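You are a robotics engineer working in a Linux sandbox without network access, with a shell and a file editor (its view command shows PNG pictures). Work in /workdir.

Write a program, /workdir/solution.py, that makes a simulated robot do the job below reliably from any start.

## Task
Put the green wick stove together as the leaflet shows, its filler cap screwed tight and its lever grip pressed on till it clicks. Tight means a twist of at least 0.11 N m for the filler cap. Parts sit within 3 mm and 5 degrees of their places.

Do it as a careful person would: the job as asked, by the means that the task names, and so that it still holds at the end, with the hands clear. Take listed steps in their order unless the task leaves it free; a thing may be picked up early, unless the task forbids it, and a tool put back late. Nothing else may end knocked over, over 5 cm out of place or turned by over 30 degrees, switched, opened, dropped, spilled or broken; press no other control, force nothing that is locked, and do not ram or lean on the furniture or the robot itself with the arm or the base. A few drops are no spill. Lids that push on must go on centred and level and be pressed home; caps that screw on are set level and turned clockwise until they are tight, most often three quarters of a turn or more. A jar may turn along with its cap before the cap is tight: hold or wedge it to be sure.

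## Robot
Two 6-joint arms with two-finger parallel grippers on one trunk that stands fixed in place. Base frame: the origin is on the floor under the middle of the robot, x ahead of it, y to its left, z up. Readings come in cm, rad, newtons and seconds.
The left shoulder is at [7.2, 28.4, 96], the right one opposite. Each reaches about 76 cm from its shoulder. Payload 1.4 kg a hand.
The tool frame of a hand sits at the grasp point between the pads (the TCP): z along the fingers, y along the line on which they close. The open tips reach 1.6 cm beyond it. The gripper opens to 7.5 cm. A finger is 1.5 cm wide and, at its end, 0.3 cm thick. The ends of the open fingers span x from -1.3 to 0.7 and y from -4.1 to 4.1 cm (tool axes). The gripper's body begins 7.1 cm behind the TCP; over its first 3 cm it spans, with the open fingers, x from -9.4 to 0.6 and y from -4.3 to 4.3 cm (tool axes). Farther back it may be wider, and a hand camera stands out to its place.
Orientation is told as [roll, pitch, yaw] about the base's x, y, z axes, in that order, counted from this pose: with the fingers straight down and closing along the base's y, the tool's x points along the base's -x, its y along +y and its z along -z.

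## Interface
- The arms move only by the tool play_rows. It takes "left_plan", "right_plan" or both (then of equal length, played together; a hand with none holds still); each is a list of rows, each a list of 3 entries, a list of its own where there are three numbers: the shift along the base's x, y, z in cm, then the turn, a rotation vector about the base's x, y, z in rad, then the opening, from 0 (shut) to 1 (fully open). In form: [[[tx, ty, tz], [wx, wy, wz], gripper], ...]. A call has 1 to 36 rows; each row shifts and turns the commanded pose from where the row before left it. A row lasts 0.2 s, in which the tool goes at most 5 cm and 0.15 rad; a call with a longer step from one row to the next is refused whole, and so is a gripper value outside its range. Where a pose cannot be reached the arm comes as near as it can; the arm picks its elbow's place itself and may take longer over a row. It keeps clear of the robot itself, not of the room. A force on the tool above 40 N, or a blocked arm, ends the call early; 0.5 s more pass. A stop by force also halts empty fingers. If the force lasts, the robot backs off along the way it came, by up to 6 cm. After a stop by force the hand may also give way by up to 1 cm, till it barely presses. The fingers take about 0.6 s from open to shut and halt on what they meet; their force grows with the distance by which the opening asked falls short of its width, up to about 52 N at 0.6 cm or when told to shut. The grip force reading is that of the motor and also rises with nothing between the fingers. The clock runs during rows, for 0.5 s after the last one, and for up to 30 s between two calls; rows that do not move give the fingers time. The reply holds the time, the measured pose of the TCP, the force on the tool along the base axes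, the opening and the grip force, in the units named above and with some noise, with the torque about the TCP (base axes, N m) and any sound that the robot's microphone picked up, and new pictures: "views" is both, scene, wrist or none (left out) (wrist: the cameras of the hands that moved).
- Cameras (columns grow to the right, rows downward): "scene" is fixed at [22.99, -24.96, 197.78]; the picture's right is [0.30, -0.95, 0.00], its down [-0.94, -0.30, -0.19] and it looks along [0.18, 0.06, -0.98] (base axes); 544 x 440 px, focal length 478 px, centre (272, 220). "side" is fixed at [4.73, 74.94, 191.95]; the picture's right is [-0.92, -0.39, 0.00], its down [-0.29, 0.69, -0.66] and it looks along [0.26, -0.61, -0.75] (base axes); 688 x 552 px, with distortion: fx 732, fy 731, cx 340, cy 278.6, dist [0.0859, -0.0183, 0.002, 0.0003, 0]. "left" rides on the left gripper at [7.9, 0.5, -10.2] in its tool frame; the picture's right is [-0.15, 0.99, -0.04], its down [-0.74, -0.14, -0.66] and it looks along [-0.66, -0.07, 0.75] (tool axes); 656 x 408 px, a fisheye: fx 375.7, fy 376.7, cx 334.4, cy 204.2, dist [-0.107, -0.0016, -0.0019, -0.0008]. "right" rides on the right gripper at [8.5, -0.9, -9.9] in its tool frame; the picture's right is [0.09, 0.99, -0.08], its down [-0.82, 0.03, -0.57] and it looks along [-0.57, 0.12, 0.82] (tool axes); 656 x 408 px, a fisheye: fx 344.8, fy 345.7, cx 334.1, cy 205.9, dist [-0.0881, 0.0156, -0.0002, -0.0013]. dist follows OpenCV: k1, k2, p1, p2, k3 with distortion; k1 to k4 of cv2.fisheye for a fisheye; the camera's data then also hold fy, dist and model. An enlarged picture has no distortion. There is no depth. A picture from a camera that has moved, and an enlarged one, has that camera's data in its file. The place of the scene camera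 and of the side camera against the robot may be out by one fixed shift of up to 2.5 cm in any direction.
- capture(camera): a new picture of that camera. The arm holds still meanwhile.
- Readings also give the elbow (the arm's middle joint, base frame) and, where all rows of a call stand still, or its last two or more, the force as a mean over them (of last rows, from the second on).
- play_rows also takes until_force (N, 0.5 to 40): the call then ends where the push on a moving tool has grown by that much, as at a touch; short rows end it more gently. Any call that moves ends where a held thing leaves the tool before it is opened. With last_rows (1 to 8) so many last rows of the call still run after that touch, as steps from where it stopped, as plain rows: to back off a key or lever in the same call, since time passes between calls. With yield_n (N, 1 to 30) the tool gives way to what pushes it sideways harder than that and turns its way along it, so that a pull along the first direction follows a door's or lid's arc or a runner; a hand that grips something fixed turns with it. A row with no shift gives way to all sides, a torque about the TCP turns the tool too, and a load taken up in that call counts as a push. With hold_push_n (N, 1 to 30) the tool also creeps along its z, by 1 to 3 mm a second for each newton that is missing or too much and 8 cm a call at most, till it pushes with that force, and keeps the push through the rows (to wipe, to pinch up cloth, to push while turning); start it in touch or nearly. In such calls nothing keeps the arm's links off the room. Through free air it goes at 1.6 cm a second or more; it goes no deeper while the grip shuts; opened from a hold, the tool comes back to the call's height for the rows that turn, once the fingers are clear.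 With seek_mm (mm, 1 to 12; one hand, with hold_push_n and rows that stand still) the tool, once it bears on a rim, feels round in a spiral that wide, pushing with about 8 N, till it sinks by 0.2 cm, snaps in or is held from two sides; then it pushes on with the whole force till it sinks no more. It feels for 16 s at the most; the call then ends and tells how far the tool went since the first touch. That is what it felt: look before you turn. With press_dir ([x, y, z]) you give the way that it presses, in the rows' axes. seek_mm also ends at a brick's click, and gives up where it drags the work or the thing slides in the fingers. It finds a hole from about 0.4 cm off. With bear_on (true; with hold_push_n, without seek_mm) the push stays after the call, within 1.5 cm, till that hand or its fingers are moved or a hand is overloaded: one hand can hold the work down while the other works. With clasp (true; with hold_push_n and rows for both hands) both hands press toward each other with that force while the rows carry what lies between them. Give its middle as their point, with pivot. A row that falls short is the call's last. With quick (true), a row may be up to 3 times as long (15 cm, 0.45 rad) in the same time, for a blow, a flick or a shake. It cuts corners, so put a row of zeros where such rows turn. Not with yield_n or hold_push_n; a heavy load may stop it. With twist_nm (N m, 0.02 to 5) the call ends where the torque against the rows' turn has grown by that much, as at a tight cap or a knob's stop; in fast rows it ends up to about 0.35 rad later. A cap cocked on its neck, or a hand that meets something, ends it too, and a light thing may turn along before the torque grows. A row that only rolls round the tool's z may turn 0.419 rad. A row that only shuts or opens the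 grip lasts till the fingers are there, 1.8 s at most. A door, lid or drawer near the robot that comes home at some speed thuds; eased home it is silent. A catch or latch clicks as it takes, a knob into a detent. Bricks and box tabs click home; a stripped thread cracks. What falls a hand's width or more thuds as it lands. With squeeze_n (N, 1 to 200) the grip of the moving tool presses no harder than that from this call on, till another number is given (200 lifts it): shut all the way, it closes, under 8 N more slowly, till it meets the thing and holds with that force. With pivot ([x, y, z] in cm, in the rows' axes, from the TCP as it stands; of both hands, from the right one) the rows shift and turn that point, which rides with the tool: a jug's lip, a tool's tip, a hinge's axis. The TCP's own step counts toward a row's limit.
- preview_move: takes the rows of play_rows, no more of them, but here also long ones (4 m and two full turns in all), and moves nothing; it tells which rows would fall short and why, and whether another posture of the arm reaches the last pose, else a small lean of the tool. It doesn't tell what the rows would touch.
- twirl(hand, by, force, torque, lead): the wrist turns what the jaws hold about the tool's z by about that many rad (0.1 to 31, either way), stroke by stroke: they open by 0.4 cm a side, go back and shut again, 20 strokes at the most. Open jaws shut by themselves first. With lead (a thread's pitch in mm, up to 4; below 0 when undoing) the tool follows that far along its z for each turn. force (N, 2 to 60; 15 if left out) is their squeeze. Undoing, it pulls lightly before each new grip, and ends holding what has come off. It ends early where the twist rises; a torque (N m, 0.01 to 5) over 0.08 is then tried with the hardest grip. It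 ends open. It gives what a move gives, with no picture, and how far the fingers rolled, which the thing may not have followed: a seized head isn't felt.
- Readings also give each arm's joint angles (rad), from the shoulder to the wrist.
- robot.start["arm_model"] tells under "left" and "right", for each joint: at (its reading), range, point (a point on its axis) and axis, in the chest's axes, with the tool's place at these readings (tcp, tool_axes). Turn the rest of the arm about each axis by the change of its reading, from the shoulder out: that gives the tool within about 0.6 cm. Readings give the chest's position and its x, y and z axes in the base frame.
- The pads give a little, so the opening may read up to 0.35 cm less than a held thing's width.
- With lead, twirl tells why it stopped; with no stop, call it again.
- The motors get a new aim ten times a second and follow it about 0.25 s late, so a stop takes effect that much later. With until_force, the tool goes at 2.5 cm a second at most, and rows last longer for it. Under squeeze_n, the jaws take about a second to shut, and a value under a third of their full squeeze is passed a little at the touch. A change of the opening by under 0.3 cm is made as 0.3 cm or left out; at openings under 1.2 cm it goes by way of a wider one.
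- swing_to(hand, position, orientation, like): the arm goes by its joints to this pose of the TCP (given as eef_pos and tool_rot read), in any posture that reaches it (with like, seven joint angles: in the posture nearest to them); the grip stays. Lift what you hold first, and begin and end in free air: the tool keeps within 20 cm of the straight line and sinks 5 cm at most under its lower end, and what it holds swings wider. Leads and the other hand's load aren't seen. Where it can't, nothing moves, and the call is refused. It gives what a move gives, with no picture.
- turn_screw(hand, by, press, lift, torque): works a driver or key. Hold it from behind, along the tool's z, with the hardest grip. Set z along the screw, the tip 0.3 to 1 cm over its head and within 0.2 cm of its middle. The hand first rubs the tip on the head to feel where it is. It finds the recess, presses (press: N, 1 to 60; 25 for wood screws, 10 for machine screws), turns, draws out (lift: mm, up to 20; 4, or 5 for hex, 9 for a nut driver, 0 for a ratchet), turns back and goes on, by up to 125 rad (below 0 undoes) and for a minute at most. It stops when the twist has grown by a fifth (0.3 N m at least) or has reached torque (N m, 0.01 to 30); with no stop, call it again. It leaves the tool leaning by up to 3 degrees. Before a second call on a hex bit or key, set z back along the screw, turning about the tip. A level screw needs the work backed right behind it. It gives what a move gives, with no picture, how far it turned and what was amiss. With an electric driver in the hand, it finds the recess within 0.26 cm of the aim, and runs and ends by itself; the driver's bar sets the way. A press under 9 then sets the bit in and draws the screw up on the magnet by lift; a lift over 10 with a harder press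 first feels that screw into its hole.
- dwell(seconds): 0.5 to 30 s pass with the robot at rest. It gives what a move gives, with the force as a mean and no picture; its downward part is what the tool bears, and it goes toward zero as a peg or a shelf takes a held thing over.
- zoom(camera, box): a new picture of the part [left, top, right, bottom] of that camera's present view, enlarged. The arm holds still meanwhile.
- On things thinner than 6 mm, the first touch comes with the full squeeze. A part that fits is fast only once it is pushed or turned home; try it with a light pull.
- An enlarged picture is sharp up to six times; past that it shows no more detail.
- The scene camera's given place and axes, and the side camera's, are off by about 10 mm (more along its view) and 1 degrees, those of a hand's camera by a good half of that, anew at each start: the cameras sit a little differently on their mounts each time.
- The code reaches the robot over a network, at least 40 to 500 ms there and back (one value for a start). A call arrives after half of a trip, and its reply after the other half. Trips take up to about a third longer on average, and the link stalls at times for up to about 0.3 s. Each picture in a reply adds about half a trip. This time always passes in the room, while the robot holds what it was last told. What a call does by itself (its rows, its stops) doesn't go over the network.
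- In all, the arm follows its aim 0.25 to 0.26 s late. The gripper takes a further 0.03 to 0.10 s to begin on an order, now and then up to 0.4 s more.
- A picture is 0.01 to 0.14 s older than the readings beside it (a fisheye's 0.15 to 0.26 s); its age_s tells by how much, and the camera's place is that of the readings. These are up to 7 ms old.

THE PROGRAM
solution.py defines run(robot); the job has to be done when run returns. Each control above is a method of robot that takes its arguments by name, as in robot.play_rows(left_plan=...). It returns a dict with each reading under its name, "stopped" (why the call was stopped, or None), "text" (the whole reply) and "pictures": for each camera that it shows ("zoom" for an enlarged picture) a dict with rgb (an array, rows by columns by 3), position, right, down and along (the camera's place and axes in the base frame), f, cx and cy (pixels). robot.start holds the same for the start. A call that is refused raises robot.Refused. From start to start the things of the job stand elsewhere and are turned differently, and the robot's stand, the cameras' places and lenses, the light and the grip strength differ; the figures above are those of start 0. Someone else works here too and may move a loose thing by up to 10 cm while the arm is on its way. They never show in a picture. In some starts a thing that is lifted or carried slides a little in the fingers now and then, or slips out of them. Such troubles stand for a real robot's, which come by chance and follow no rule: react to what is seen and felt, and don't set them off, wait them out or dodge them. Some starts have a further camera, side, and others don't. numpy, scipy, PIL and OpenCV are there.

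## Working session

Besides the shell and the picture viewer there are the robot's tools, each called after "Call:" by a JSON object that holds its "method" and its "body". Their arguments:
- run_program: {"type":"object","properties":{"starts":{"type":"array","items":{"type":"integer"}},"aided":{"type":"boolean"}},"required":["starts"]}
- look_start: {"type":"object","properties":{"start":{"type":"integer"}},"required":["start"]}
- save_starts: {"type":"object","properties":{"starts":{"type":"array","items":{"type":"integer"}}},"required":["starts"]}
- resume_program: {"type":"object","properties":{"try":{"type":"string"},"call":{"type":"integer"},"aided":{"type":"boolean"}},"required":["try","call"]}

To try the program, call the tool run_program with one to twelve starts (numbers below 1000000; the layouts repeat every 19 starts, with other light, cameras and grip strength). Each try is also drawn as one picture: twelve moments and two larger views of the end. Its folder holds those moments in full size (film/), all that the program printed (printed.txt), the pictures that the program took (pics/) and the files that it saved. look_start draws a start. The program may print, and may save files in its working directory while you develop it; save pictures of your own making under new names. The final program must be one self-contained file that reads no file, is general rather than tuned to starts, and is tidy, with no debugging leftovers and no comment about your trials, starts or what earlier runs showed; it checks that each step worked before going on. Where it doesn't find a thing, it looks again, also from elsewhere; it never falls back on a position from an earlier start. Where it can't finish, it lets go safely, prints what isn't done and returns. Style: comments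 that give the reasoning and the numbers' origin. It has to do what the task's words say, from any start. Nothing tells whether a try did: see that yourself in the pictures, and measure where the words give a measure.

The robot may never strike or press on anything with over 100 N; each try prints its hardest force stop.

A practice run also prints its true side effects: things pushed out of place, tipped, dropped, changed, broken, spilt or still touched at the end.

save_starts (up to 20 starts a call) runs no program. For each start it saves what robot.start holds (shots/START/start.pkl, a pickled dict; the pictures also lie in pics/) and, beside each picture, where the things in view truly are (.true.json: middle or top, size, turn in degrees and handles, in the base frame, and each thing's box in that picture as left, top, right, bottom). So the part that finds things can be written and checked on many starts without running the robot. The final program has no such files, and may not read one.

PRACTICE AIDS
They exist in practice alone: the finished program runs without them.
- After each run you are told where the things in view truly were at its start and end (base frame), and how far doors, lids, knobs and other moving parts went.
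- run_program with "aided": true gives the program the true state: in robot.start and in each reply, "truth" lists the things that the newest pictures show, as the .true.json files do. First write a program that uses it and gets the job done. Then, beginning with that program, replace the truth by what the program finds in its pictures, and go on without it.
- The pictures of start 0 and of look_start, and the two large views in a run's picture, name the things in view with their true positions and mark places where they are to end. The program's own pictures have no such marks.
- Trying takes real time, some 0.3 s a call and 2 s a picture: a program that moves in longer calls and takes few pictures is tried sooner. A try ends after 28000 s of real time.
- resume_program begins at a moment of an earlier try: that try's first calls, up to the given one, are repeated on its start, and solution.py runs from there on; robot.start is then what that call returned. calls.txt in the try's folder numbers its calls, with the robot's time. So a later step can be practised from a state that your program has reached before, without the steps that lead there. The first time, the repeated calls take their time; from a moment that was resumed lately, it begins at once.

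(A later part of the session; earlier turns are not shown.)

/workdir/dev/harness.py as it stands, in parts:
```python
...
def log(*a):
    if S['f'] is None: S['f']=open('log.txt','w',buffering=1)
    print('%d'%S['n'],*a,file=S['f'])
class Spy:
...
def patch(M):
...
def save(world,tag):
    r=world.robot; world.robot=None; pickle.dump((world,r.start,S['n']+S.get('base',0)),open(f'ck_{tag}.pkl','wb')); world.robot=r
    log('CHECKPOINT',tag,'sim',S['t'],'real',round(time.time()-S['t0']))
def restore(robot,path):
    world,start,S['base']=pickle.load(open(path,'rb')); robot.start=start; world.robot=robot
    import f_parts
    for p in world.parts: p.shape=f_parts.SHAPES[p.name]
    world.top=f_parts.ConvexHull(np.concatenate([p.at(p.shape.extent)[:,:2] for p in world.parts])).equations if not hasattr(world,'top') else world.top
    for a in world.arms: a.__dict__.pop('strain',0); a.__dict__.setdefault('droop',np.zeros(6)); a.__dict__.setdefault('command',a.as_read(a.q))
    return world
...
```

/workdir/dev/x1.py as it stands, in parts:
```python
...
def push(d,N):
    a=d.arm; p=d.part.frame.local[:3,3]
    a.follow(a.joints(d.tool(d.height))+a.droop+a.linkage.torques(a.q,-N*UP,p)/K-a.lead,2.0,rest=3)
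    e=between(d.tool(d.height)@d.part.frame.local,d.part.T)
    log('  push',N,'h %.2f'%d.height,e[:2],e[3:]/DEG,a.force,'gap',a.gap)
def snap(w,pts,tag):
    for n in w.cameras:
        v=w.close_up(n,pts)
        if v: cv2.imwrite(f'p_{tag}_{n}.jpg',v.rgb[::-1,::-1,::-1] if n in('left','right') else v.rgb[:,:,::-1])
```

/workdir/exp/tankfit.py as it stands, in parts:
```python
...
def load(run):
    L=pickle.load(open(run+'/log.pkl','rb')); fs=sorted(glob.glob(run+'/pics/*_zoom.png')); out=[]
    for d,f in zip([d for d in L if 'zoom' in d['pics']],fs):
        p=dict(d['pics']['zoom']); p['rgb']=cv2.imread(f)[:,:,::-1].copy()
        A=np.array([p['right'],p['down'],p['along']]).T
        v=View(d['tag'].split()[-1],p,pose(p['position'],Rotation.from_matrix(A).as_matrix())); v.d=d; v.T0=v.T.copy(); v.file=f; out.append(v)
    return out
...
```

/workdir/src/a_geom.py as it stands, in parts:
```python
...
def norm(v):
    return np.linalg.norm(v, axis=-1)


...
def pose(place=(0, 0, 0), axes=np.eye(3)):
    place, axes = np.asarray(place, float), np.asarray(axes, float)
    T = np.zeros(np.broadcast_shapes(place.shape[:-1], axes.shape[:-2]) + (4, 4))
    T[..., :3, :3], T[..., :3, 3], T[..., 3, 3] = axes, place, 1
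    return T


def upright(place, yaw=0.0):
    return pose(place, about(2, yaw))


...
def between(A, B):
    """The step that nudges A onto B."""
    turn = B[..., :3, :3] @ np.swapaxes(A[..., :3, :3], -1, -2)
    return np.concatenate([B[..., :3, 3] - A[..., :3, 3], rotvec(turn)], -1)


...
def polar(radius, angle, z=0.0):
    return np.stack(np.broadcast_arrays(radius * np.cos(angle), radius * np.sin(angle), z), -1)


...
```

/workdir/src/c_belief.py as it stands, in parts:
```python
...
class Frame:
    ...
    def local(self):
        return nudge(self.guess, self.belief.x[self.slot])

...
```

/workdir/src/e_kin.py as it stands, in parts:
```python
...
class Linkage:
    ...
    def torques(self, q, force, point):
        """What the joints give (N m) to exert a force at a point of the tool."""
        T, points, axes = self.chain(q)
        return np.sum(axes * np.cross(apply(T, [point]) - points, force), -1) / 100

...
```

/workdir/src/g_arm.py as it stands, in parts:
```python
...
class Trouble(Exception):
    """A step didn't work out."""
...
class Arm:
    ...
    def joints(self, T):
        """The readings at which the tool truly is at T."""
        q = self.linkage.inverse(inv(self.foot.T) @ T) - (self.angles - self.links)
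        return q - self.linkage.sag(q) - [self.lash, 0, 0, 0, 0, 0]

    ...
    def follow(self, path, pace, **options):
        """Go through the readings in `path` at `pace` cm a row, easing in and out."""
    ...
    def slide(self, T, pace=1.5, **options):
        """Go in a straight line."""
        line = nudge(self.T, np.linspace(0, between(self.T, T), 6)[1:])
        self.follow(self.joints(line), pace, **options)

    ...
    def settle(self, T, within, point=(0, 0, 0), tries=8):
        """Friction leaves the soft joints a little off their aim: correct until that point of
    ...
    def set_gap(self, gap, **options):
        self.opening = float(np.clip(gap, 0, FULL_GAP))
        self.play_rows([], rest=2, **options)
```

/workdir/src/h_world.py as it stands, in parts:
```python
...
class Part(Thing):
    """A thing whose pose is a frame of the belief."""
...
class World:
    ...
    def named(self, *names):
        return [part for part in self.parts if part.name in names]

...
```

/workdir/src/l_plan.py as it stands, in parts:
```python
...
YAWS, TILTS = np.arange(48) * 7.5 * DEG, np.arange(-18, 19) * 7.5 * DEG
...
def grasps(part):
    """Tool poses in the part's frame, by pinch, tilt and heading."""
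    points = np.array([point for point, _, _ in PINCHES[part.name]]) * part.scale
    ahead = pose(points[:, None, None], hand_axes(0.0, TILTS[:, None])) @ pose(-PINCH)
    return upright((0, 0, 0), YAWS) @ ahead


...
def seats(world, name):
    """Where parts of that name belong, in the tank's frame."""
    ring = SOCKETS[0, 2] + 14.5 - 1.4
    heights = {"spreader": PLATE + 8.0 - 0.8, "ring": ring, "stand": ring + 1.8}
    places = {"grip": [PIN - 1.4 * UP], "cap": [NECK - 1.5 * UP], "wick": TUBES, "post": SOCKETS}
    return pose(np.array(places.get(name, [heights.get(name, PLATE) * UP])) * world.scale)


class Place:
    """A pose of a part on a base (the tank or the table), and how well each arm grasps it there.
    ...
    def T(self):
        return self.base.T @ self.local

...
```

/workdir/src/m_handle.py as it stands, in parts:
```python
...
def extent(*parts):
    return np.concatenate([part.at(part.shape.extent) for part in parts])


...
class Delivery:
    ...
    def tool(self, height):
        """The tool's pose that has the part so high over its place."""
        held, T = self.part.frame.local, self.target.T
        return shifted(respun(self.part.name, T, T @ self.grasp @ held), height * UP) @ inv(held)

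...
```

View /tmp/m.jpg

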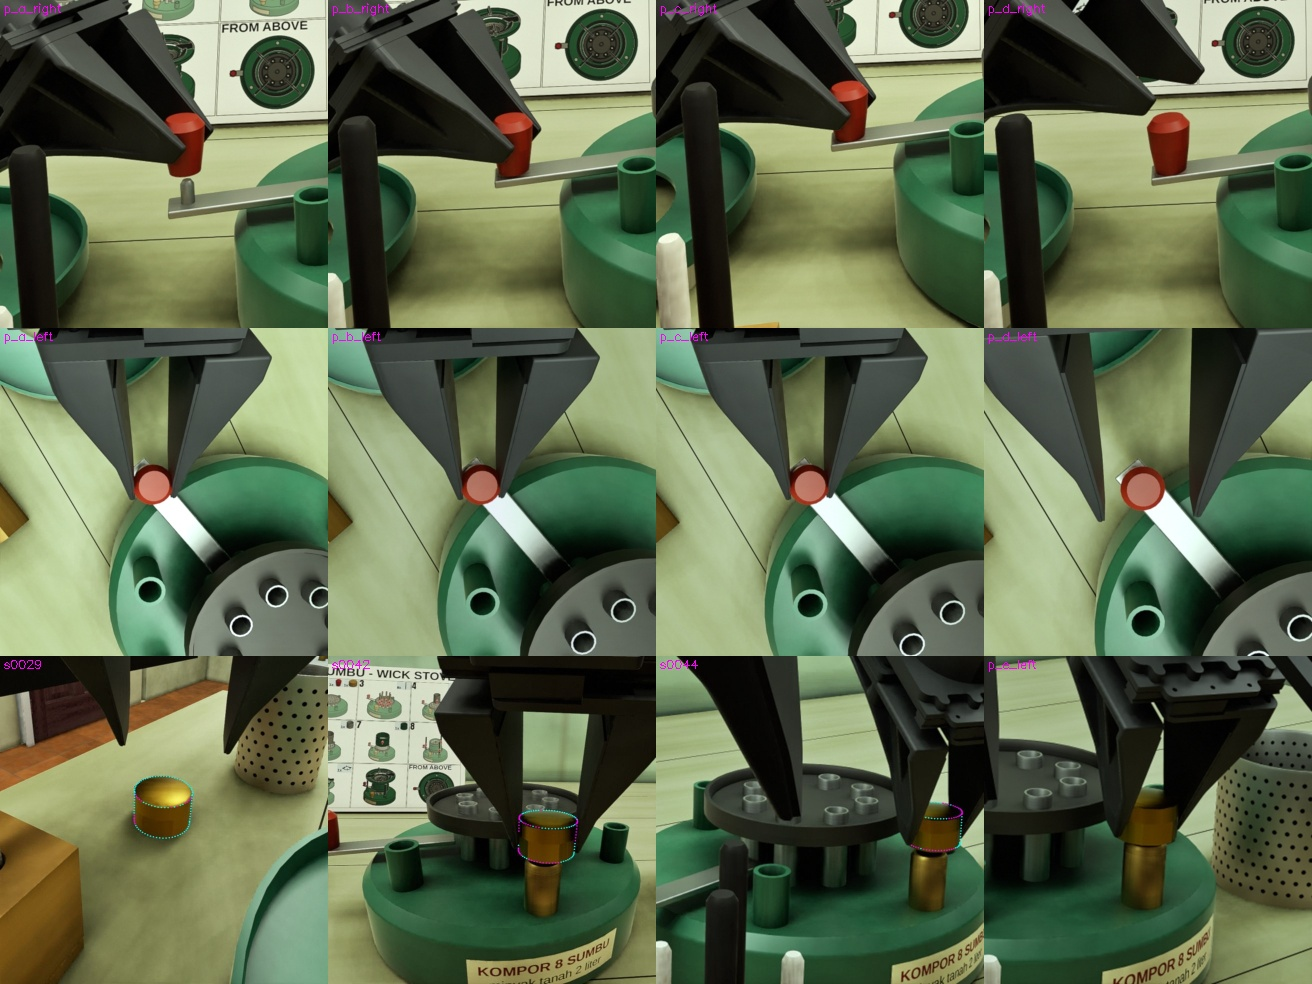

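```bash
cd /workdir
cat > dev/t_cap.py <<'E'
from harness import *
from l_plan import *
class R: pass
import glob
w=restore(R(),'../runs/011_start41/ck_survey.pkl'); tank=w.named('tank')[0]; cap=w.named('cap')[0]
w.parts=[tank,cap]
for s in range(19):
    t=[x for x in json.load(open(glob.glob(f'../shots/{s}/pics/*scene.true.json')[0])) if 'tank' in str(x)][0]
    if s==0: print(t)
E
cd dev && python t_cap.py; tail -3 ../runs/022_start41/calls.txt | cut -c1-150; cat t_reach.py
```

```text
184 335.0 s zoom
185 335.4 s zoom
186 335.7 s zoom
from fake import *
from l_plan import *
for s in range(19):
    class R: start=pickle.load(open(f'shots/{s}/start.pkl','rb'))
    tr=json.load(open(f'shots/{s}/pics/000_scene.true.json'))['things']; w=World(R); t=tr[0]; yaw=(t['yaw']+180)*DEG
    w.table.guess=pose([0,0,t['foot_top_z'][0]]); tank=w.add('tank',w.table,upright(np.r_[t['centre'][:2],w.level]-polar(1.55,yaw),yaw),ON_TABLE)
    N={'stove wick':'wick','stove post':'post','narrow burner sleeve':'narrow sleeve','wide burner sleeve':'wide sleeve','heat shield':'shield','flame spreader':'spreader'}
    for x in tr[1:]: w.add(N[x['name']],w.table,pose(np.r_[x['centre'][:2],x['foot_top_z'][0]]),ON_TABLE)
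    out=[]; P=w.parts[1:]; w.parts=[tank]
    for name in('wick','post','narrow sleeve','spreader','wide sleeve','shield'):
        ps=[p for p in P if p.name==name]
        A=np.array([[alike(p,quality(w,a,p,p.T,5.5 if name in('wick','post') else 4)) for a in w.arms] for p in ps]); B=np.array([[alike(ps[0],quality(w,a,ps[0],tank.T@S,SEAT_DEPTH[name]+2)) for a in w.arms] for S in seats(w,name)])
        V=np.minimum(A[:,None],B[None]).reshape(len(A),len(B),-1).max(-1); out.append('%s %.1f/%.1f'%(name[:4],V.min(),V.max(1).min()))
    for name in('cap','grip','ring','stand'):
        p=Part(w,name,w.table,np.eye(4),ON_TABLE); B=[quality(w,a,p,tank.T@seats(w,name)[0],4).max((0,2)) for a in w.arms]
        out.append(name+' '+'|'.join('%d..%d'%(TILTS[b>.3].min()/DEG,TILTS[b>.3].max()/DEG) if (b>.3).any() else '-' for b in B))
    print(s,tank.T[:2,3].round(),*out)Traceback (most recent call last):
  File "/workdir/dev/t_cap.py", line 8, in <module>
    t=[x for x in json.load(open(glob.glob(f'../shots/{s}/pics/*scene.true.json')[0])) if 'tank' in str(x)][0]
      ~~~~~~~~~~~~~~~~~~~~~~~~~~~~~~~~~~~~~~~~~~~~~~~~~~~~~~~~~~~~~~~~~~~~~~~~~~~~~~~~~~~~~~~~~~~~~~~~~~~~~^^^
IndexError: list index out of range
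```

```bash
cd /workdir && cat > dev/t_cap.py <<'E'
from harness import *
from l_plan import *
for s in range(19):
    class R: start=pickle.load(open(f'shots/{s}/start.pkl','rb'))
    tr=json.load(open(f'shots/{s}/pics/000_scene.true.json'))['things']; w=World(R); t=tr[0]; yaw=(t['yaw']+180)*DEG
    w.table.guess=pose([0,0,t['foot_top_z'][0]]); tank=w.add('tank',w.table,upright(np.r_[t['centre'][:2],w.level]-polar(1.55,yaw),yaw),ON_TABLE)
    p=Part(w,'cap',w.table,np.eye(4),ON_TABLE); P=Place(w,p,tank.frame,seats(w,'cap')[0],1.5)
    print(s,P.T[:2,3].round(),[' '.join('%3d'%(7.5*(P.each[a,0,t]>.35).sum()) for t in range(15,27)) for a in (0,1)])
print(TILTS[15:27]/DEG)
E
python dev/t_cap.py
```

```text
0 [ 42. -14.] ['  0   0   0   0   0   0   0  30  52  60  60  67', ' 15  22  60  60  67  82  97  97 112 112 112 112']
1 [ 32. -12.] [' 30  30  37  37 105 105  52  22  22  22  22  22', ' 37  52  82  82  97  97  60  37  45  45  30  15']
2 [ 47. -10.] ['  0   0   0   0   0   0   0  22  45  52  60  60', ' 22  30  52  82 127 112 105  82  67  15   7   7']
3 [ 37. -18.] ['  0   0   0   0   0   0   0  22  45  52  52  52', '  7  22  52  52  67  82  97  97 112 112 112 112']
4 [ 51. -10.] ['  0   0   0   0   0   0   0   7  52  60  67  67', ' 15  22  22   7  67  82  97  97 112 112 112 112']
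5 [45.  9.] [' 30  37  45  82  90  97  97  97 112 112 112 105', '  7   7   0   0   0   0  45  67  82  90  90  90']
6 [ 52. -11.] ['  0   0   0   0   0   0   0   0  37  52  60  60', '  7  15  15   7  22  82  97  97 112 112 112 112']
7 [ 42. -19.] ['  0   0   0   0   0   0   0   0  52  67  75  75', ' 30  45  75  75  90  90  97  97 112 112 112 105']
8 [ 35. -27.] ['  0   0   0   0   0   0   0   0   0  30  45  52', ' 15  30  52  60  67  82  97  97 112 112  97  60']
9 [50. -8.] ['  0   0   0   0   0   0   0  45  75  82  82  90', ' 30  30  37  30  82  82  97  97 112 105 105 105']
10 [ 32. -11.] [' 37  37  45  45 105 105  67  37  37  30  30  30', ' 52  60  90  97 105 105  75  45  45  30  22  22']
11 [ 43. -12.] ['  7   0   0   0   0   0   7  45  60  67  67  67', ' 22  22  60  67  75  82  97  97 112 112 112 112']
12 [ 38. -13.] [' 15   7   0   0   0   0  67  75  90  90  97  97', ' 45  60  90  90 105 105 112  97 105 105  97  90']
13 [32. -6.] [' 45  52  82  97 112 120  67  37  15  15  15  15', ' 45  60  90  90 105 105  52  30  30  22  15  15']
14 [ 39. -23.] ['  0   0   0   0   0   0   0   0  22  60  67  75', ' 37  52  75  82  90  97  97  97 112 112 105 105']
15 [ 34. -23.] ['  0   0   0   0   0   0   0   0  30  30  22  30', ' 15  30  60  60  67  82  97  67  67  60  52  45']
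16 [37. 12.] [' 30  45  75  75  90  90  97  97 112 112 112 105', ' 22  22   7   0   0  30  67  75  82  82  82  82']
17 [ 48. -22.] ['  0   0   0   0   0   0   0   0   0   0   0   0', ' 52  75 112 112 127 127 127 105 105  82  75  75']
18 [ 37. -25.] ['  0   0   0   0   0   0   0   0   0  30  45  52', ' 15  30  52  60  67  82  97  97 112 112 112  82']
[-22.5 -15.   -7.5   0.    7.5  15.   22.5  30.   37.5  45.   52.5  60. ]
```

```bash
cd /workdir && cat > solution.py <<'E'
import sys; sys.path.insert(0,'/workdir/dev')
from x1 import *
def run(robot):
    patch(M); w=restore(Spy(robot),'/workdir/runs/022_start41/ck_end.pkl'); tank=w.named('tank')[0]
    try:
        d=w.d; a=d.arm; a.droop=a.lead; cap=d.part; p=cap.frame.local[:3,3]
        log('held',cap.frame.local, inv(d.grasp))
        for h in (1.4,1.1,.8):
            a.slide(d.tool(h),.5); log('h',h,d.height,a.force,a.strain)
        for N in (2,4): push(d,N)
        snap(w,extent(d.part),'a')
        q=d.target.each[d.__dict__.get('ix',1),0,22]; log(q); G=grasps(cap)[0,22]
        k0=int(np.argmin(norm(between(G,d.grasp)))); lo=hi=k0
        while q[(lo-1)%48]>.35: lo-=1
        while q[(hi+1)%48]>.35: hi+=1
        log(lo,k0,hi); k=k0; tot=0
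        for stroke in range(7):
            while k>lo:
                k-=1; tot+=7.5; d.grasp=G[k%48]
                a.follow(a.joints(d.tool(d.height))+a.droop+a.linkage.torques(a.q,-4*UP,p)/K-a.lead,3.0,rest=1)
                e=between(d.tool(d.height)@cap.frame.local,cap.T); tau=K*(a.lead-a.droop)
                log('turn',tot,'h %.2f'%d.height,e[:2],e[3:]/DEG,'tau',tau,'F',a.force,'M',a.moment)
                if e[5]>3*DEG: raise Trouble('tight')
            h=d.height; push(d,0); h=d.height; a.set_gap(4.0); snap(w,extent(d.part),'s%d'%stroke)
            path=[]
            while k<hi: k+=1; d.grasp=G[k%48]; path.append(a.joints(d.tool(h)))
            a.follow(path,4.); a.settle(d.tool(h),.08,p,tries=4); a.droop=a.lead; a.set_gap(0); log('gap',a.gap)
    except Exception: log(traceback.format_exc())
    w.k=k; snap(w,extent(d.part),'z'); save(w,'end')
E
```

```text
(no output)
```

Call:
{"method": "resume_program", "body": {"try": "022_start41", "call": 186}}

```text
start 41: the program ran to its end; ended at 536 s after 159 calls; force stops 0; side effects: stove cap is still touched; picture: runs/023_start41/film.png
truly, at the start (base frame, cm): stove tank middle [45.9, -13.9, 79.2], turned -76.0 degrees; stove wick middle [24.4, 9.4, 80.2], turned 113.0 degrees; stove wick middle [24.9, 6.0, 80.2], turned 34.0 degrees; stove wick middle [29.2, 3.0, 80.2], turned 54.0 degrees; stove wick middle [25.8, -0.9, 80.2], turned 153.0 degrees; stove wick middle [28.3, 9.9, 80.2], turned 54.0 degrees; stove wick middle [35.1, -53.7, 80.2], turned -69.0 degrees; stove wick middle [34.2, -58.0, 80.2], turned 108.0 degrees; stove wick middle [28.7, 6.5, 80.2], turned 121.0 degrees; narrow burner sleeve middle [31.1, 28.9, 78.1], turned 67.0 degrees;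 wide burner sleeve middle [44.7, -36.3, 78.6], turned -91.0 degrees; heat shield middle [31.2, -39.4, 79.1], turned -167.0 degrees; flame spreader middle [24.1, -29.7, 75.7], turned 147.0 degrees; stove post middle [29.7, -0.4, 81.8], turned -94.0 degrees; stove post middle [25.4, 2.5, 81.8], turned -96.0 degrees; stove post middle [36.0, -49.5, 81.8], turned 152.0 degrees
truly, at the end (base frame, cm): stove tank middle [45.9, -13.8, 79.2], turned -76.0 degrees; stove wick middle [24.4, 9.4, 80.2], turned 113.0 degrees; stove wick middle [24.9, 6.0, 80.2], turned 34.0 degrees; stove wick middle [29.2, 3.0, 80.2], turned 54.0 degrees; stove wick middle [25.8, -0.9, 80.2], turned 153.0 degrees; stove wick middle [28.3, 9.9, 80.2], turned 54.0 degrees; stove wick middle [35.1, -53.7, 80.2], turned -69.0 degrees; stove wick middle [34.2, -58.0, 80.2], turned 108.0 degrees; stove wick middle [28.7, 6.5, 80.2], turned 121.0 degrees; narrow burner sleeve middle [31.1, 28.9, 78.1], turned 67.0 degrees; wide burner sleeve middle [44.7, -36.3, 78.6], turned -91.0 degrees; heat shield middle [31.2, -39.4, 79.1], turned -167.0 degrees; flame spreader middle [24.1, -29.7, 75.7], turned 147.0 degrees; stove post middle [29.7, -0.4, 81.8], turned -94.0 degrees; stove post middle [25.4, 2.5, 81.8], turned -96.0 degrees; stove post middle [36.0, -49.5, 81.8], turned 152.0 degrees
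```

```bash
cd /workdir/runs/023_start41 && cut -c1-190 log.txt | head -120
```

```text
0 held [[ 0.41 -0.76 -0.5   0.38]
 [-0.88 -0.47  0.    0.06]
 [-0.24  0.44 -0.86  1.8 ]
 [ 0.    0.    0.    1.  ]] [[ 0.33  0.8  -0.5   0.6 ]
 [ 0.92 -0.38  0.   -0.  ]
 [-0.19 -0.46 -0.87  1.85]
 [ 0.    0.    0.    1.  ]]
1 h 1.4 1.7116688524339594 [0.1 0.5 0.5] [-0.11 -0.03 -0.31]
2 h 1.1 1.309120499582903 [-0.3 -0.6  3.4] [-0.2  -0.05 -0.51]
3 h 0.8 1.3064888699262127 [-2.2 -1.   6.8] [-0.25 -0.1  -1.02]
4   push 2 h 1.34 [ 0.04 -0.01] [-0.11 -0.1   0.19] [1.1 1.4 0.3] gap 3.05
5   push 4 h 1.32 [ 0.01 -0.  ] [-0.02 -0.11  0.14] [0.9 1.1 0.5] gap 3.05
9 [0.   0.   0.   0.   0.   0.   0.   0.   0.   0.   0.   0.   0.   0.   0.   0.   0.   0.   0.   0.   0.   0.   0.   0.   0.   0.   0.   0.   0.   0.3  0.8  1.02 1.05 1.05 1.05 1.05 1.05 1.
 0.3  0.   0.   0.   0.  ]
9 30 33 42
10 turn 7.5 h 1.29 [ 0.03 -0.08] [ 0.01 -0.24  1.26] tau [ 0.14  1.77  0.17  0.47 -0.04  0.27] F [0.7 1.5 2.5] M [-0.43  0.22  0.01]
11 turn 15.0 h 1.28 [ 0.04 -0.04] [-0.09 -0.12  1.1 ] tau [ 0.19  1.59  0.48  0.4  -0.09  0.23] F [1.5 0.2 0.5] M [-0.31  0.24  0.03]
12 turn 22.5 h 1.27 [ 0.02 -0.05] [ 0.17 -0.04  0.68] tau [ 0.32  1.67  0.47  0.34 -0.1   0.17] F [-0.2  0.6  2.5] M [-0.35  0.08  0.02]
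13   push 0 h 1.32 [ 0.07 -0.06] [0.   0.05 0.52] [-1.1 -1.   0.6] gap 3.05
23  settle right 0.104 calls 4 F [-0.4 -0.1  0.4] strain [-0.21  0.04 -0.18]
24 gap 3.07
25 turn 30.0 h 1.18 [-0.09 -0.13] [-0.2   0.4   0.65] tau [0.15 0.97 1.6  0.11 0.17 0.15] F [-1.9  0.6  7. ] M [-0.31 -0.48  0.05]
26 turn 37.5 h 1.19 [-0.09 -0.1 ] [-0.2   0.4   0.71] tau [0.28 1.1  1.64 0.12 0.16 0.15] F [-0.6  1.4  5.8] M [-0.14 -0.01  0.04]
27 turn 45.0 h 1.18 [-0.13 -0.03] [-0.07  0.3   0.91] tau [0.19 1.23 1.32 0.21 0.16 0.16] F [ 2.4 -0.2  5.4] M [-0.12  0.09  0.09]
28 turn 52.5 h 1.18 [-0.13 -0.05] [-0.04  0.29  0.69] tau [0.22 1.37 1.21 0.25 0.13 0.13] F [0.8 0.6 5. ] M [-0.14  0.1   0.04]
29 turn 60.0 h 1.15 [-0.16 -0.01] [-0.19  0.28  0.72] tau [-0.03  1.35  1.16  0.27  0.07  0.12] F [-1.4 -1.1  6.3] M [0.03 0.11 0.04]
30 turn 67.5 h 1.16 [-0.11 -0.1 ] [0.01 0.13 0.45] tau [0.29 1.6  0.88 0.32 0.05 0.1 ] F [-1.3 -0.1  5.7] M [-0.01  0.06  0.03]
31 turn 75.0 h 1.14 [-0.15  0.  ] [-0.01 -0.25  1.03] tau [-0.03  1.91  0.15  0.45  0.03  0.17] F [-0.6  0.4  4.9] M [-0.06  0.04  0.  ]
32 turn 82.5 h 1.13 [-0.16  0.03] [-0.12 -0.14  0.41] tau [-0.32  1.73  0.5   0.38 -0.08  0.05] F [ 0.3 -0.5  3.3] M [ 0.1  -0.04  0.03]
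33 turn 90.0 h 1.12 [-0.13 -0.02] [ 0.01 -0.17  0.77] tau [-0.01  1.87  0.22  0.42 -0.05  0.14] F [-0.7 -0.5  3.3] M [-0.12 -0.08  0.04]
34 turn 97.5 h 1.12 [-0.09 -0.01] [-0.04  0.04  0.93] tau [ 0.06  1.65  0.56  0.36 -0.06  0.17] F [-2.  -1.4  5. ] M [ 0.02 -0.16  0.05]
35 turn 105.0 h 1.11 [-0.1   0.04] [-0.12  0.23  0.81] tau [-0.09  1.4   0.93  0.27 -0.1   0.14] F [-1.4 -0.5  3.8] M [-0.06 -0.14  0.  ]
36 turn 112.5 h 1.15 [-0.11  0.05] [-0.09  0.    0.86] tau [-0.21  1.74  0.53  0.27 -0.15  0.14] F [ 0.7 -0.6  3.2] M [-0.05  0.14  0.06]
37   push 0 h 1.17 [-0.06  0.03] [-0.39 -0.14  0.56] [ 0.1 -2.2 -0.3] gap 3.07
44  settle right 0.069 calls 1 F [-1.   0.2  0. ] strain [-0.04  0.01 -0.19]
45 gap 3.05
46 turn 120.0 h 1.23 [-0.06  0.01] [-0.05  0.58  1.3 ] tau [0.08 0.43 2.16 0.06 0.25 0.24] F [-1.   0.2  6.1] M [-0.23 -0.4   0.07]
47 turn 127.5 h 1.24 [-0.08  0.04] [-0.02  0.5   0.94] tau [0.14 0.84 1.91 0.11 0.2  0.16] F [2.2 0.3 3.2] M [-0.02  0.01  0.1 ]
48 turn 135.0 h 1.21 [-0.07  0.03] [-0.1   0.58  0.7 ] tau [0.11 0.77 1.98 0.14 0.15 0.12] F [-0.9 -0.7  6.1] M [-0.02  0.    0.  ]
49 turn 142.5 h 1.21 [-0.07  0.03] [0.09 0.57 0.6 ] tau [0.24 0.91 1.82 0.19 0.15 0.1 ] F [-0.2  0.6  4.2] M [-0.26 -0.17  0.02]
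50 turn 150.0 h 1.20 [-0.07  0.04] [-0.03  0.54  0.69] tau [0.16 0.95 1.82 0.2  0.11 0.11] F [-1.3 -0.4  7.2] M [0.01 0.1  0.03]
51 turn 157.5 h 1.21 [-0.05  0.05] [-0.04  0.31  0.27] tau [-0.04  1.12  1.54  0.26  0.02  0.03] F [-0.6  0.3  4.6] M [0.12 0.1  0.01]
52 turn 165.0 h 1.20 [-0.06  0.06] [-0.05  0.33  0.77] tau [0.05 1.12 1.45 0.28 0.04 0.12] F [-0.7 -0.7  4.4] M [ 0.16 -0.07  0.05]
53 turn 172.5 h 1.18 [-0.04  0.05] [-0.02  0.26  0.29] tau [-0.03  1.1   1.43  0.28 -0.03  0.04] F [-0.9 -1.8  2.6] M [ 0.13  0.06 -0.01]
54 turn 180.0 h 1.16 [ 0.01 -0.07] [-0.09  0.24  0.39] tau [ 0.3   1.13  1.3   0.29 -0.05  0.1 ] F [-4.7 -1.4  5.1] M [ 0.26 -0.18  0.02]
55 turn 187.5 h 1.16 [-0.04  0.04] [-0.25  0.21  0.96] tau [-0.07  1.26  1.17  0.28 -0.08  0.17] F [-0.7 -1.   4.8] M [0.05 0.03 0.02]
56 turn 195.0 h 1.14 [-0.04  0.02] [-0.3   0.18  0.9 ] tau [-0.12  1.22  1.06  0.27 -0.13  0.16] F [-3.  -3.5  5. ] M [ 0.17 -0.21  0.03]
57 turn 202.5 h 1.16 [-0.02  0.  ] [-0.31 -0.    0.73] tau [-0.17  1.41  0.89  0.25 -0.19  0.13] F [-0.1 -0.7  5.7] M [0.04 0.   0.03]
58   push 0 h 1.19 [ 0.03 -0.03] [-0.45 -0.05  0.62] [-2.3 -1.6  1.7] gap 3.05
65  settle right 0.046 calls 1 F [-1.3  0.2 -0.5] strain [-0.05 -0.01  0.15]
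66 gap 3.08
67 turn 210.0 h 1.07 [-0.07  0.01] [0.09 0.33 0.03] tau [-0.14  1.08  1.28  0.2   0.15 -0.  ] F [0.3 1.5 1.9] M [-0.03  0.    0.07]
68 turn 217.5 h 1.08 [ 0.   -0.07] [0.19 0.31 0.26] tau [0.49 1.05 1.5  0.21 0.18 0.08] F [0.2 1.3 6.5] M [-0.14  0.02  0.  ]
69 turn 225.0 h 1.04 [-0.06  0.03] [0.12 0.31 0.59] tau [0.21 1.01 1.42 0.25 0.17 0.1 ] F [-0.5 -0.7  5.6] M [-0.04 -0.04  0.03]
70 turn 232.5 h 1.03 [-0.05  0.01] [0.26 0.08 0.55] tau [0.31 1.35 1.01 0.33 0.15 0.1 ] F [-0.3  0.3  4.7] M [-0.07  0.06  0.03]
71 turn 240.0 h 1.04 [-0.05 -0.  ] [0.18 0.06 0.7 ] tau [0.28 1.43 0.99 0.35 0.12 0.12] F [-1.2  0.6  6.5] M [-0.12  0.05  0.01]
72 turn 247.5 h 1.06 [-0.06  0.06] [ 0.19 -0.16  0.51] tau [0.02 1.63 0.67 0.41 0.05 0.07] F [-0.9 -0.3  6. ] M [0.   0.11 0.03]
73 turn 255.0 h 1.01 [-0.05  0.04] [ 0.18 -0.21  0.57] tau [0.04 1.56 0.47 0.46 0.02 0.09] F [-0.6 -0.8  2.9] M [ 0.01 -0.01  0.07]
74 turn 262.5 h 1.01 [-0.05  0.01] [-0.11 -0.2   0.52] tau [-0.13  1.57  0.68  0.4  -0.06  0.09] F [-1.2  0.2  4.2] M [ 0.07 -0.11  0.06]
75 turn 270.0 h 1.02 [-0.03 -0.02] [ 0.04 -0.36  0.92] tau [ 0.09  1.85  0.17  0.47 -0.05  0.18] F [-0.7 -0.5  5.6] M [-0.1   0.11  0.  ]
76 turn 277.5 h 1.01 [-0.05  0.03] [-0.11 -0.65  0.82] tau [-0.31  1.99 -0.18  0.5  -0.15  0.13] F [ 1.1 -0.6  1.7] M [-0.28  0.23  0.02]
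77 turn 285.0 h 1.00 [-0.03  0.01] [-0.39 -0.45  0.46] tau [-0.47  1.56  0.43  0.37 -0.24  0.06] F [-0.1 -1.2  2.9] M [ 0.08 -0.05  0.06]
78 turn 292.5 h 1.00 [-0.02 -0.02] [-0.35 -0.37  0.65] tau [-0.3   1.64  0.33  0.34 -0.24  0.11] F [0.2 0.2 1.8] M [-0.13  0.03  0.02]
79   push 0 h 1.05 [ 0.02 -0.01] [-0.38 -0.42  0.75] [-0.2 -0.7  0.4] gap 3.07
86  settle right 0.057 calls 1 F [-0.5  0.6 -0.1] strain [-0.07 -0.09 -0.09]
87 gap 3.05
88 turn 300.0 h 0.98 [-0.02  0.03] [0.36 0.11 0.43] tau [0.09 1.02 1.07 0.26 0.23 0.08] F [ 0.5 -0.2  6.9] M [-0.06  0.04  0.02]
89 turn 307.5 h 1.00 [-0.03  0.03] [0.35 0.14 0.94] tau [0.42 1.13 1.32 0.24 0.26 0.17] F [0.7 0.1 4.2] M [ 0.02 -0.13  0.07]
90 turn 315.0 h 0.98 [-0.04  0.04] [0.15 0.27 0.54] tau [0.2  1.05 1.44 0.25 0.17 0.09] F [ 0.  -0.4  5.5] M [ 0.04 -0.03  0.07]
91 turn 322.5 h 0.97 [-0.02  0.02] [0.29 0.22 0.72] tau [0.42 1.14 1.32 0.29 0.19 0.13] F [-0.4 -0.4  7.6] M [-0.24 -0.1   0.  ]
92 turn 330.0 h 0.96 [-0.01  0.04] [0.13 0.29 0.78] tau [0.29 1.03 1.51 0.29 0.14 0.13] F [-0.4  0.   3. ] M [ 0.04 -0.09  0.06]
93 turn 337.5 h 0.94 [-0.02  0.05] [0.22 0.08 0.56] tau [0.21 1.27 1.06 0.37 0.09 0.09] F [0.9 0.3 4.8] M [0.   0.14 0.03]
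94 turn 345.0 h 0.92 [ 0.02 -0.02] [ 0.11 -0.05  0.26] tau [0.21 1.34 0.96 0.38 0.01 0.06] F [-3.2 -0.6  2.7] M [ 0.11 -0.21  0.06]
95 turn 352.5 h 0.92 [-0.01  0.06] [ 0.13 -0.37  0.5 ] tau [-0.07  1.65  0.43  0.46 -0.04  0.08] F [-0.5 -0.7  5. ] M [0.02 0.09 0.08]
96 turn 360.0 h 0.92 [-0.    0.03] [ 0.01 -0.17  0.54] tau [-0.02  1.5   0.74  0.39 -0.07  0.1 ] F [-0.6 -0.9  4.2] M [-0.03  0.05  0.04]
97 turn 367.5 h 0.92 [-0.  0.] [-0.1  -0.4   0.39] tau [-0.17  1.63  0.42  0.41 -0.15  0.07] F [ 0.  -0.5  3.5] M [-0.01 -0.01  0.06]
98 turn 375.0 h 0.90 [ 0.01 -0.04] [-0.21 -0.28  0.76] tau [-0.06  1.6   0.39  0.39 -0.16  0.15] F [-0.6 -2.6  1.8] M [ 0.01 -0.22  0.01]
99 turn 382.5 h 0.91 [-0.01 -0.06] [-0.21 -0.32  0.6 ] tau [-0.09  1.72  0.29  0.34 -0.2   0.12] F [ 0.5 -0.8  1.5] M [-0.08  0.02  0.05]
100   push 0 h 0.95 [ 0.03 -0.03] [-0.29 -0.46  0.48] [-0.8 -1.5 -0.1] gap 3.05
109  settle right 0.075 calls 3 F [ 0.  -0.2  0.5] strain [-0.12  0.1   0.15]
110 gap 3.08
111 turn 390.0 h 0.82 [-0.11 -0.05] [ 0.17 -0.06  0.4 ] tau [0.13 1.55 0.6  0.28 0.18 0.09] F [3.  0.4 4.3] M [-0.07  0.1   0.07]
112 turn 397.5 h 0.81 [-0.13 -0.02] [ 0.17 -0.02  0.24] tau [0.13 1.62 0.6  0.31 0.14 0.04] F [ 0.2 -1.4  5.9] M [-0.12 -0.11 -0.01]
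113 turn 405.0 h 0.80 [-0.14 -0.  ] [-0.01  0.08  0.34] tau [-0.03  1.51  0.85  0.3   0.1   0.05] F [-0.3 -0.3  3.9] M [-0.01 -0.18  0.09]
114 turn 412.5 h 0.79 [-0.13 -0.03] [ 0.19 -0.09  0.47] tau [0.19 1.73 0.49 0.38 0.11 0.08] F [1.3 1.5 4.5] M [-0.34 -0.03  0.02]
115 turn 420.0 h 0.77 [-0.15 -0.04] [ 0.06 -0.05  0.67] tau [0.16 1.71 0.5  0.38 0.09 0.12] F [0.2 0.2 3.1] M [-0.17 -0.23  0.03]
116 turn 427.5 h 0.79 [-0.15 -0.03] [ 0.   -0.22  0.51] tau [-0.03  1.92  0.32  0.41  0.02  0.08] F [0.8 0.  2.2] M [-0.1  0.1  0. ]
117 turn 435.0 h 0.75 [-0.14 -0.02] [ 0.12 -0.45  0.58] tau [-0.04  2.03 -0.21  0.52 -0.01  0.1 ] F [-0.2  1.9  4. ] M [-0.36  0.02  0.03]
118 turn 442.5 h 0.78 [-0.15  0.03] [-0.01 -0.54  0.64] tau [-0.33  2.17 -0.13  0.49 -0.08  0.09] F [-0.1 -0.3  1. ] M [-0.34 -0.21  0.02]
119 turn 450.0 h 0.78 [-0.1  -0.05] [-0.1  -0.74  0.92] tau [-0.17  2.28 -0.57  0.56 -0.11  0.17] F [-0.2  0.5  2.3] M [-0.36 -0.05  0.05]
120 turn 457.5 h 0.76 [-0.12 -0.02] [-0.22 -0.68  0.88] tau [-0.38  2.16 -0.47  0.52 -0.17  0.14] F [0.7 0.9 2.1] M [-0.25 -0.11  0.04]
121 turn 465.0 h 0.74 [-0.15  0.06] [-0.32 -0.54  0.93] tau [-0.64  1.99 -0.23  0.44 -0.21  0.12] F [-1.2 -2.   2.9] M [-0.09  0.11  0.09]
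122 turn 472.5 h 0.71 [-0.05 -0.09] [-0.22 -0.25  0.8 ] tau [-0.03  1.78  0.06  0.37 -0.19  0.17] F [-1.8 -2.5  3. ] M [-0.06 -0.11 -0.03]
123   push 0 h 0.81 [-0.04 -0.04] [-0.35 -0.56  0.59] [-1.1  1.7  0.7] gap 3.08
133  settle right 0.082 calls 4 F [ 3.6  0.7 -0.9] strain [0.08 0.2  0.17]
134 gap 3.07
135 turn 480.0 h 0.70 [-0.11 -0.  ] [-0.22  0.66  0.87] tau [0.02 0.65 2.07 0.04 0.18 0.16] F [0.4 0.  4. ] M [ 0.   -0.11  0.09]
136 turn 487.5 h 0.69 [-0.12  0.02] [-0.16  0.46  0.17] tau [-0.13  1.09  1.55  0.15  0.1   0.02] F [ 1.  -1.   3.9] M [0.13 0.   0.05]
137 turn 495.0 h 0.68 [-0.13  0.01] [-0.07  0.32  0.22] tau [-0.05  1.27  1.25  0.23  0.09  0.03] F [ 0.3 -0.7  2.9] M [0.13 0.02 0.02]
138 turn 502.5 h 0.66 [-0.14  0.04] [-0.04  0.32  0.06] tau [-0.16  1.27  1.23  0.26  0.05 -0.01] F [ 0.6 -0.8  2.7] M [ 0.1  -0.11 -0.01]
139 turn 510.0 h 0.63 [-0.14  0.04] [-0.    0.38  0.04] tau [-0.1   1.24  1.31  0.26  0.03 -0.01] F [-0.4 -0.1  4.2] M [ 0.17 -0.11  0.05]
140 turn 517.5 h 0.62 [-0.13  0.04] [0.1  0.   0.08] tau [-0.14  1.59  0.71  0.36 -0.   -0.01] F [ 1.4 -1.   2.8] M [0.11 0.19 0.01]
141 turn 525.0 h 0.60 [-0.15  0.04] [ 0.14 -0.26  0.14] tau [-0.22  1.81  0.24  0.44 -0.04 -0.  ] F [ 3.2 -0.7  0.4] M [0.07 0.15 0.02]
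142 turn 532.5 h 0.63 [-0.14  0.05] [ 0.13 -0.48  0.5 ] tau [-0.26  2.1  -0.06  0.48 -0.06  0.06] F [1.  0.4 0.7] M [0.01 0.02 0.01]
143 turn 540.0 h 0.60 [-0.1   0.05] [-0.06 -0.31  0.04] tau [-0.41  1.59  0.46  0.4  -0.15 -0.02] F [ 0.8 -0.8  1.7] M [ 0.06 -0.03 -0.02]
144 turn 547.5 h 0.61 [-0.09  0.03] [-0.02 -0.48  0.56] tau [-0.3   1.95  0.    0.44 -0.14  0.08] F [ 0.5 -0.9  3.8] M [-0.17  0.21 -0.02]
145 turn 555.0 h 0.61 [-0.11  0.06] [-0.17 -0.42  0.82] tau [-0.45  1.9   0.03  0.41 -0.18  0.12] F [ 1.6 -0.1  1.1] M [-0.28  0.23  0.04]
146 turn 562.5 h 0.61 [-0.1   0.04] [-0.21 -0.51  0.77] tau [-0.47  1.95 -0.14  0.39 -0.23  0.11] F [2.2 0.5 1.3] M [-0.24  0.25 -0.02]
147   push 0 h 0.66 [-0.06  0.04] [-0.35 -0.54  0.07] [ 2.2 -0.8 -4.5] gap 3.07
154  settle right 0.031 calls 1 F [-0.2  0.7 -0.5] strain [ 0.03 -0.2  -0.23]
155 gap 3.08
159 CHECKPOINT end sim 534.4 real 313
```

```bash
cd /workdir && cat > solution.py <<'E'
import sys; sys.path.insert(0,'/workdir/dev')
from x1 import *
def run(robot):
    patch(M); w=restore(Spy(robot),'/workdir/runs/023_start41/ck_end.pkl'); tank=w.named('tank')[0]
    try:
        d=w.d; a=d.arm; cap=d.part; p=cap.frame.local[:3,3]
        G=grasps(cap)[0,22]; lo,hi=30,42; k=w.k; tot=562.5
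        for stroke in range(6):
            while k>lo:
                k-=1; tot+=7.5; d.grasp=G[k%48]
                a.follow(a.joints(d.tool(d.height))+a.droop+a.linkage.torques(a.q,-4*UP,p)/K-a.lead,3.0,rest=3)
                e=between(d.tool(d.height)@cap.frame.local,cap.T); tau=K*(a.lead-a.droop)
                log('turn',tot,'h %.2f'%d.height,'e %.2f'%(e[5]/DEG),'tau6 %.2f'%tau[5],'M',a.moment[2])
                if e[5]>3*DEG or a.moment[2]>.2: raise Trouble('tight')
            h=d.height; push(d,0); h=d.height; a.set_gap(4.0); snap(w,extent(d.part),'s%d'%stroke)
            path=[]
            while k<hi: k+=1; d.grasp=G[k%48]; path.append(a.joints(d.tool(h)))
            a.follow(path,4.); a.settle(d.tool(h),.08,p,tries=4); a.droop=a.lead; a.set_gap(0); log('gap',a.gap)
    except Exception: log(traceback.format_exc())
    w.k=k; snap(w,extent(d.part),'z'); save(w,'end')
E
```

```text
(no output)
```

Call:
{"method": "resume_program", "body": {"try": "023_start41", "call": 345}}

```text
start 41: the program ran to its end; ended at 709 s after 116 calls; force stops 0; side effects: stove cap is still touched; picture: runs/024_start41/film.png
truly, at the start (base frame, cm): stove tank middle [45.9, -13.9, 79.2], turned -76.0 degrees; stove wick middle [24.4, 9.4, 80.2], turned 113.0 degrees; stove wick middle [24.9, 6.0, 80.2], turned 34.0 degrees; stove wick middle [29.2, 3.0, 80.2], turned 54.0 degrees; stove wick middle [25.8, -0.9, 80.2], turned 153.0 degrees; stove wick middle [28.3, 9.9, 80.2], turned 54.0 degrees; stove wick middle [35.1, -53.7, 80.2], turned -69.0 degrees; stove wick middle [34.2, -58.0, 80.2], turned 108.0 degrees; stove wick middle [28.7, 6.5, 80.2], turned 121.0 degrees; narrow burner sleeve middle [31.1, 28.9, 78.1],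 turned 67.0 degrees; wide burner sleeve middle [44.7, -36.3, 78.6], turned -91.0 degrees; heat shield middle [31.2, -39.4, 79.1], turned -167.0 degrees; flame spreader middle [24.1, -29.7, 75.7], turned 147.0 degrees; stove post middle [29.7, -0.4, 81.8], turned -94.0 degrees; stove post middle [25.4, 2.5, 81.8], turned -96.0 degrees; stove post middle [36.0, -49.5, 81.8], turned 152.0 degrees
truly, at the end (base frame, cm): stove tank middle [45.9, -13.9, 79.2], turned -76.0 degrees; stove wick middle [24.4, 9.4, 80.2], turned 113.0 degrees; stove wick middle [24.9, 6.0, 80.2], turned 34.0 degrees; stove wick middle [29.2, 3.0, 80.2], turned 54.0 degrees; stove wick middle [25.8, -0.9, 80.2], turned 153.0 degrees; stove wick middle [28.3, 9.9, 80.2], turned 54.0 degrees; stove wick middle [35.1, -53.7, 80.2], turned -69.0 degrees; stove wick middle [34.2, -58.0, 80.2], turned 108.0 degrees; stove wick middle [28.7, 6.5, 80.2], turned 121.0 degrees; narrow burner sleeve middle [31.1, 28.9, 78.1], turned 67.0 degrees; wide burner sleeve middle [44.7, -36.3, 78.6], turned -91.0 degrees; heat shield middle [31.2, -39.4, 79.1], turned -167.0 degrees; flame spreader middle [24.1, -29.7, 75.7], turned 147.0 degrees; stove post middle [29.7, -0.4, 81.8], turned -94.0 degrees; stove post middle [25.4, 2.5, 81.8], turned -96.0 degrees; stove post middle [36.0, -49.5, 81.8], turned 152.0 degrees
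```

```bash
cd /workdir/runs/024_start41 && cut -c1-150 log.txt | head -120
```

```text
1 turn 570.0 h 0.60 e 1.10 tau6 0.21 M 0.01
2 turn 577.5 h 0.59 e 0.85 tau6 0.16 M 0.03
3 turn 585.0 h 0.58 e 1.02 tau6 0.18 M 0.06
4 turn 592.5 h 0.57 e 0.83 tau6 0.15 M 0.01
5 turn 600.0 h 0.56 e 0.89 tau6 0.18 M 0.0
6 turn 607.5 h 0.54 e 0.79 tau6 0.15 M -0.01
7 turn 615.0 h 0.53 e 0.45 tau6 0.07 M 0.02
8 turn 622.5 h 0.52 e 0.75 tau6 0.13 M 0.05
9 turn 630.0 h 0.53 e 0.68 tau6 0.13 M 0.06
10 turn 637.5 h 0.54 e 0.64 tau6 0.13 M 0.04
11 turn 645.0 h 0.53 e 0.78 tau6 0.15 M 0.08
12 turn 652.5 h 0.53 e 0.56 tau6 0.10 M 0.06
13   push 0 h 0.58 [ 0.02 -0.04] [-0.48 -0.29  0.44] [ 0.1 -0.4 -0.8] gap 3.08
20  settle right 0.083 calls 1 F [ 0.4 -0.7 -0.2] strain [-0.08 -0.11 -0.14]
21 gap 3.06
22 turn 660.0 h 0.44 e 0.45 tau6 0.08 M 0.05
23 turn 667.5 h 0.41 e 0.32 tau6 0.06 M 0.04
24 turn 675.0 h 0.43 e 0.34 tau6 0.05 M 0.0
25 turn 682.5 h 0.42 e 0.21 tau6 0.03 M -0.04
26 turn 690.0 h 0.41 e 0.30 tau6 0.04 M -0.01
27 turn 697.5 h 0.43 e 0.16 tau6 0.01 M 0.01
28 turn 705.0 h 0.39 e 0.26 tau6 0.02 M 0.02
29 turn 712.5 h 0.39 e 0.45 tau6 0.06 M 0.03
30 turn 720.0 h 0.38 e -0.03 tau6 -0.02 M 0.01
31 turn 727.5 h 0.37 e 0.34 tau6 0.05 M 0.01
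32 turn 735.0 h 0.38 e 0.04 tau6 -0.01 M -0.02
33 turn 742.5 h 0.37 e 0.64 tau6 0.10 M 0.0
34   push 0 h 0.41 [0.02 0.01] [-0.11 -0.82  0.4 ] [-0.6 -0.7 -0.6] gap 3.07
41  settle right 0.076 calls 1 F [-0.8  0.3  0. ] strain [-0.09  0.    0.09]
42 gap 3.08
43 turn 750.0 h 0.25 e 0.62 tau6 0.11 M 0.0
44 turn 757.5 h 0.24 e 0.63 tau6 0.12 M 0.01
45 turn 765.0 h 0.25 e 0.80 tau6 0.13 M 0.02
46 turn 772.5 h 0.25 e 0.98 tau6 0.18 M 0.02
47 turn 780.0 h 0.23 e 0.50 tau6 0.09 M 0.03
48 turn 787.5 h 0.23 e 1.02 tau6 0.18 M 0.03
49 turn 795.0 h 0.22 e 1.10 tau6 0.21 M 0.05
50 turn 802.5 h 0.22 e 1.16 tau6 0.22 M 0.02
51 turn 810.0 h 0.21 e 1.04 tau6 0.21 M 0.05
52 turn 817.5 h 0.21 e 1.00 tau6 0.20 M 0.02
53 turn 825.0 h 0.20 e 0.79 tau6 0.16 M -0.03
54 turn 832.5 h 0.19 e 1.12 tau6 0.22 M -0.01
55   push 0 h 0.24 [ 0.05 -0.07] [-0.4  -0.67  0.6 ] [ 1.3 -0.7 -2.5] gap 3.08
63  settle right 0.088 calls 2 F [1.2 0.3 0. ] strain [-0.02  0.01  0.09]
64 gap 3.05
65 turn 840.0 h 0.13 e 0.11 tau6 0.03 M 0.03
66 turn 847.5 h 0.13 e 0.20 tau6 0.04 M -0.01
67 turn 855.0 h 0.11 e -0.28 tau6 -0.06 M 0.01
68 turn 862.5 h 0.10 e 0.04 tau6 0.00 M 0.02
69 turn 870.0 h 0.10 e 0.36 tau6 0.05 M 0.0
70 turn 877.5 h 0.09 e 0.34 tau6 0.04 M 0.03
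71 turn 885.0 h 0.07 e 0.58 tau6 0.09 M 0.05
72 turn 892.5 h 0.08 e 0.80 tau6 0.14 M 0.03
73 turn 900.0 h 0.04 e 0.72 tau6 0.13 M 0.03
74 turn 907.5 h 0.03 e 0.39 tau6 0.08 M -0.01
75 turn 915.0 h 0.06 e 0.86 tau6 0.14 M 0.04
76 turn 922.5 h 0.07 e 1.01 tau6 0.17 M 0.01
77   push 0 h 0.09 [-0.02 -0.05] [-0.26 -0.82  0.9 ] [-0.8 -0.1  2.3] gap 3.05
84  settle right 0.053 calls 1 F [-1.3 -0.6 -0.2] strain [ 0.09  0.13 -0.06]
85 gap 3.08
86 turn 930.0 h 0.06 e 0.40 tau6 0.09 M 0.01
87 turn 937.5 h 0.04 e 0.49 tau6 0.09 M 0.01
88 turn 945.0 h 0.04 e 0.54 tau6 0.10 M 0.02
89 turn 952.5 h 0.01 e 0.41 tau6 0.07 M 0.03
90 turn 960.0 h 0.04 e 0.38 tau6 0.06 M 0.0
91 turn 967.5 h 0.02 e 0.16 tau6 0.02 M 0.01
92 turn 975.0 h -0.00 e 0.20 tau6 0.02 M 0.01
93 turn 982.5 h -0.01 e 0.38 tau6 0.06 M 0.02
94 turn 990.0 h -0.01 e 0.89 tau6 0.18 M 0.01
95 turn 997.5 h -0.03 e 0.85 tau6 0.15 M 0.06
96 turn 1005.0 h -0.03 e 0.62 tau6 0.11 M 0.04
97 turn 1012.5 h -0.02 e 0.54 tau6 0.08 M 0.05
98   push 0 h 0.03 [ 0.02 -0.01] [-0.23 -0.75  0.58] [ 0.8  0.6 -0.7] gap 3.08
108  settle right 0.170 calls 4 F [-0.8 -0.8 -0.5] strain [0.1  0.04 0.29]
109 gap 3.02
110 turn 1020.0 h -0.18 e 0.59 tau6 0.11 M 0.1
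111 turn 1027.5 h -0.20 e 0.45 tau6 0.08 M 0.13
112 turn 1035.0 h -0.18 e 1.28 tau6 0.22 M 0.23
112 Traceback (most recent call last):
  File "solution.py", line 14, in run
    if e[5]>3*DEG or a.moment[2]>.2: raise Trouble('tight')
                                     ^^^^^^^^^^^^^^^^^^^^^^
g_arm.Trouble: tight

116 CHECKPOINT end sim 707.5 real 368
```

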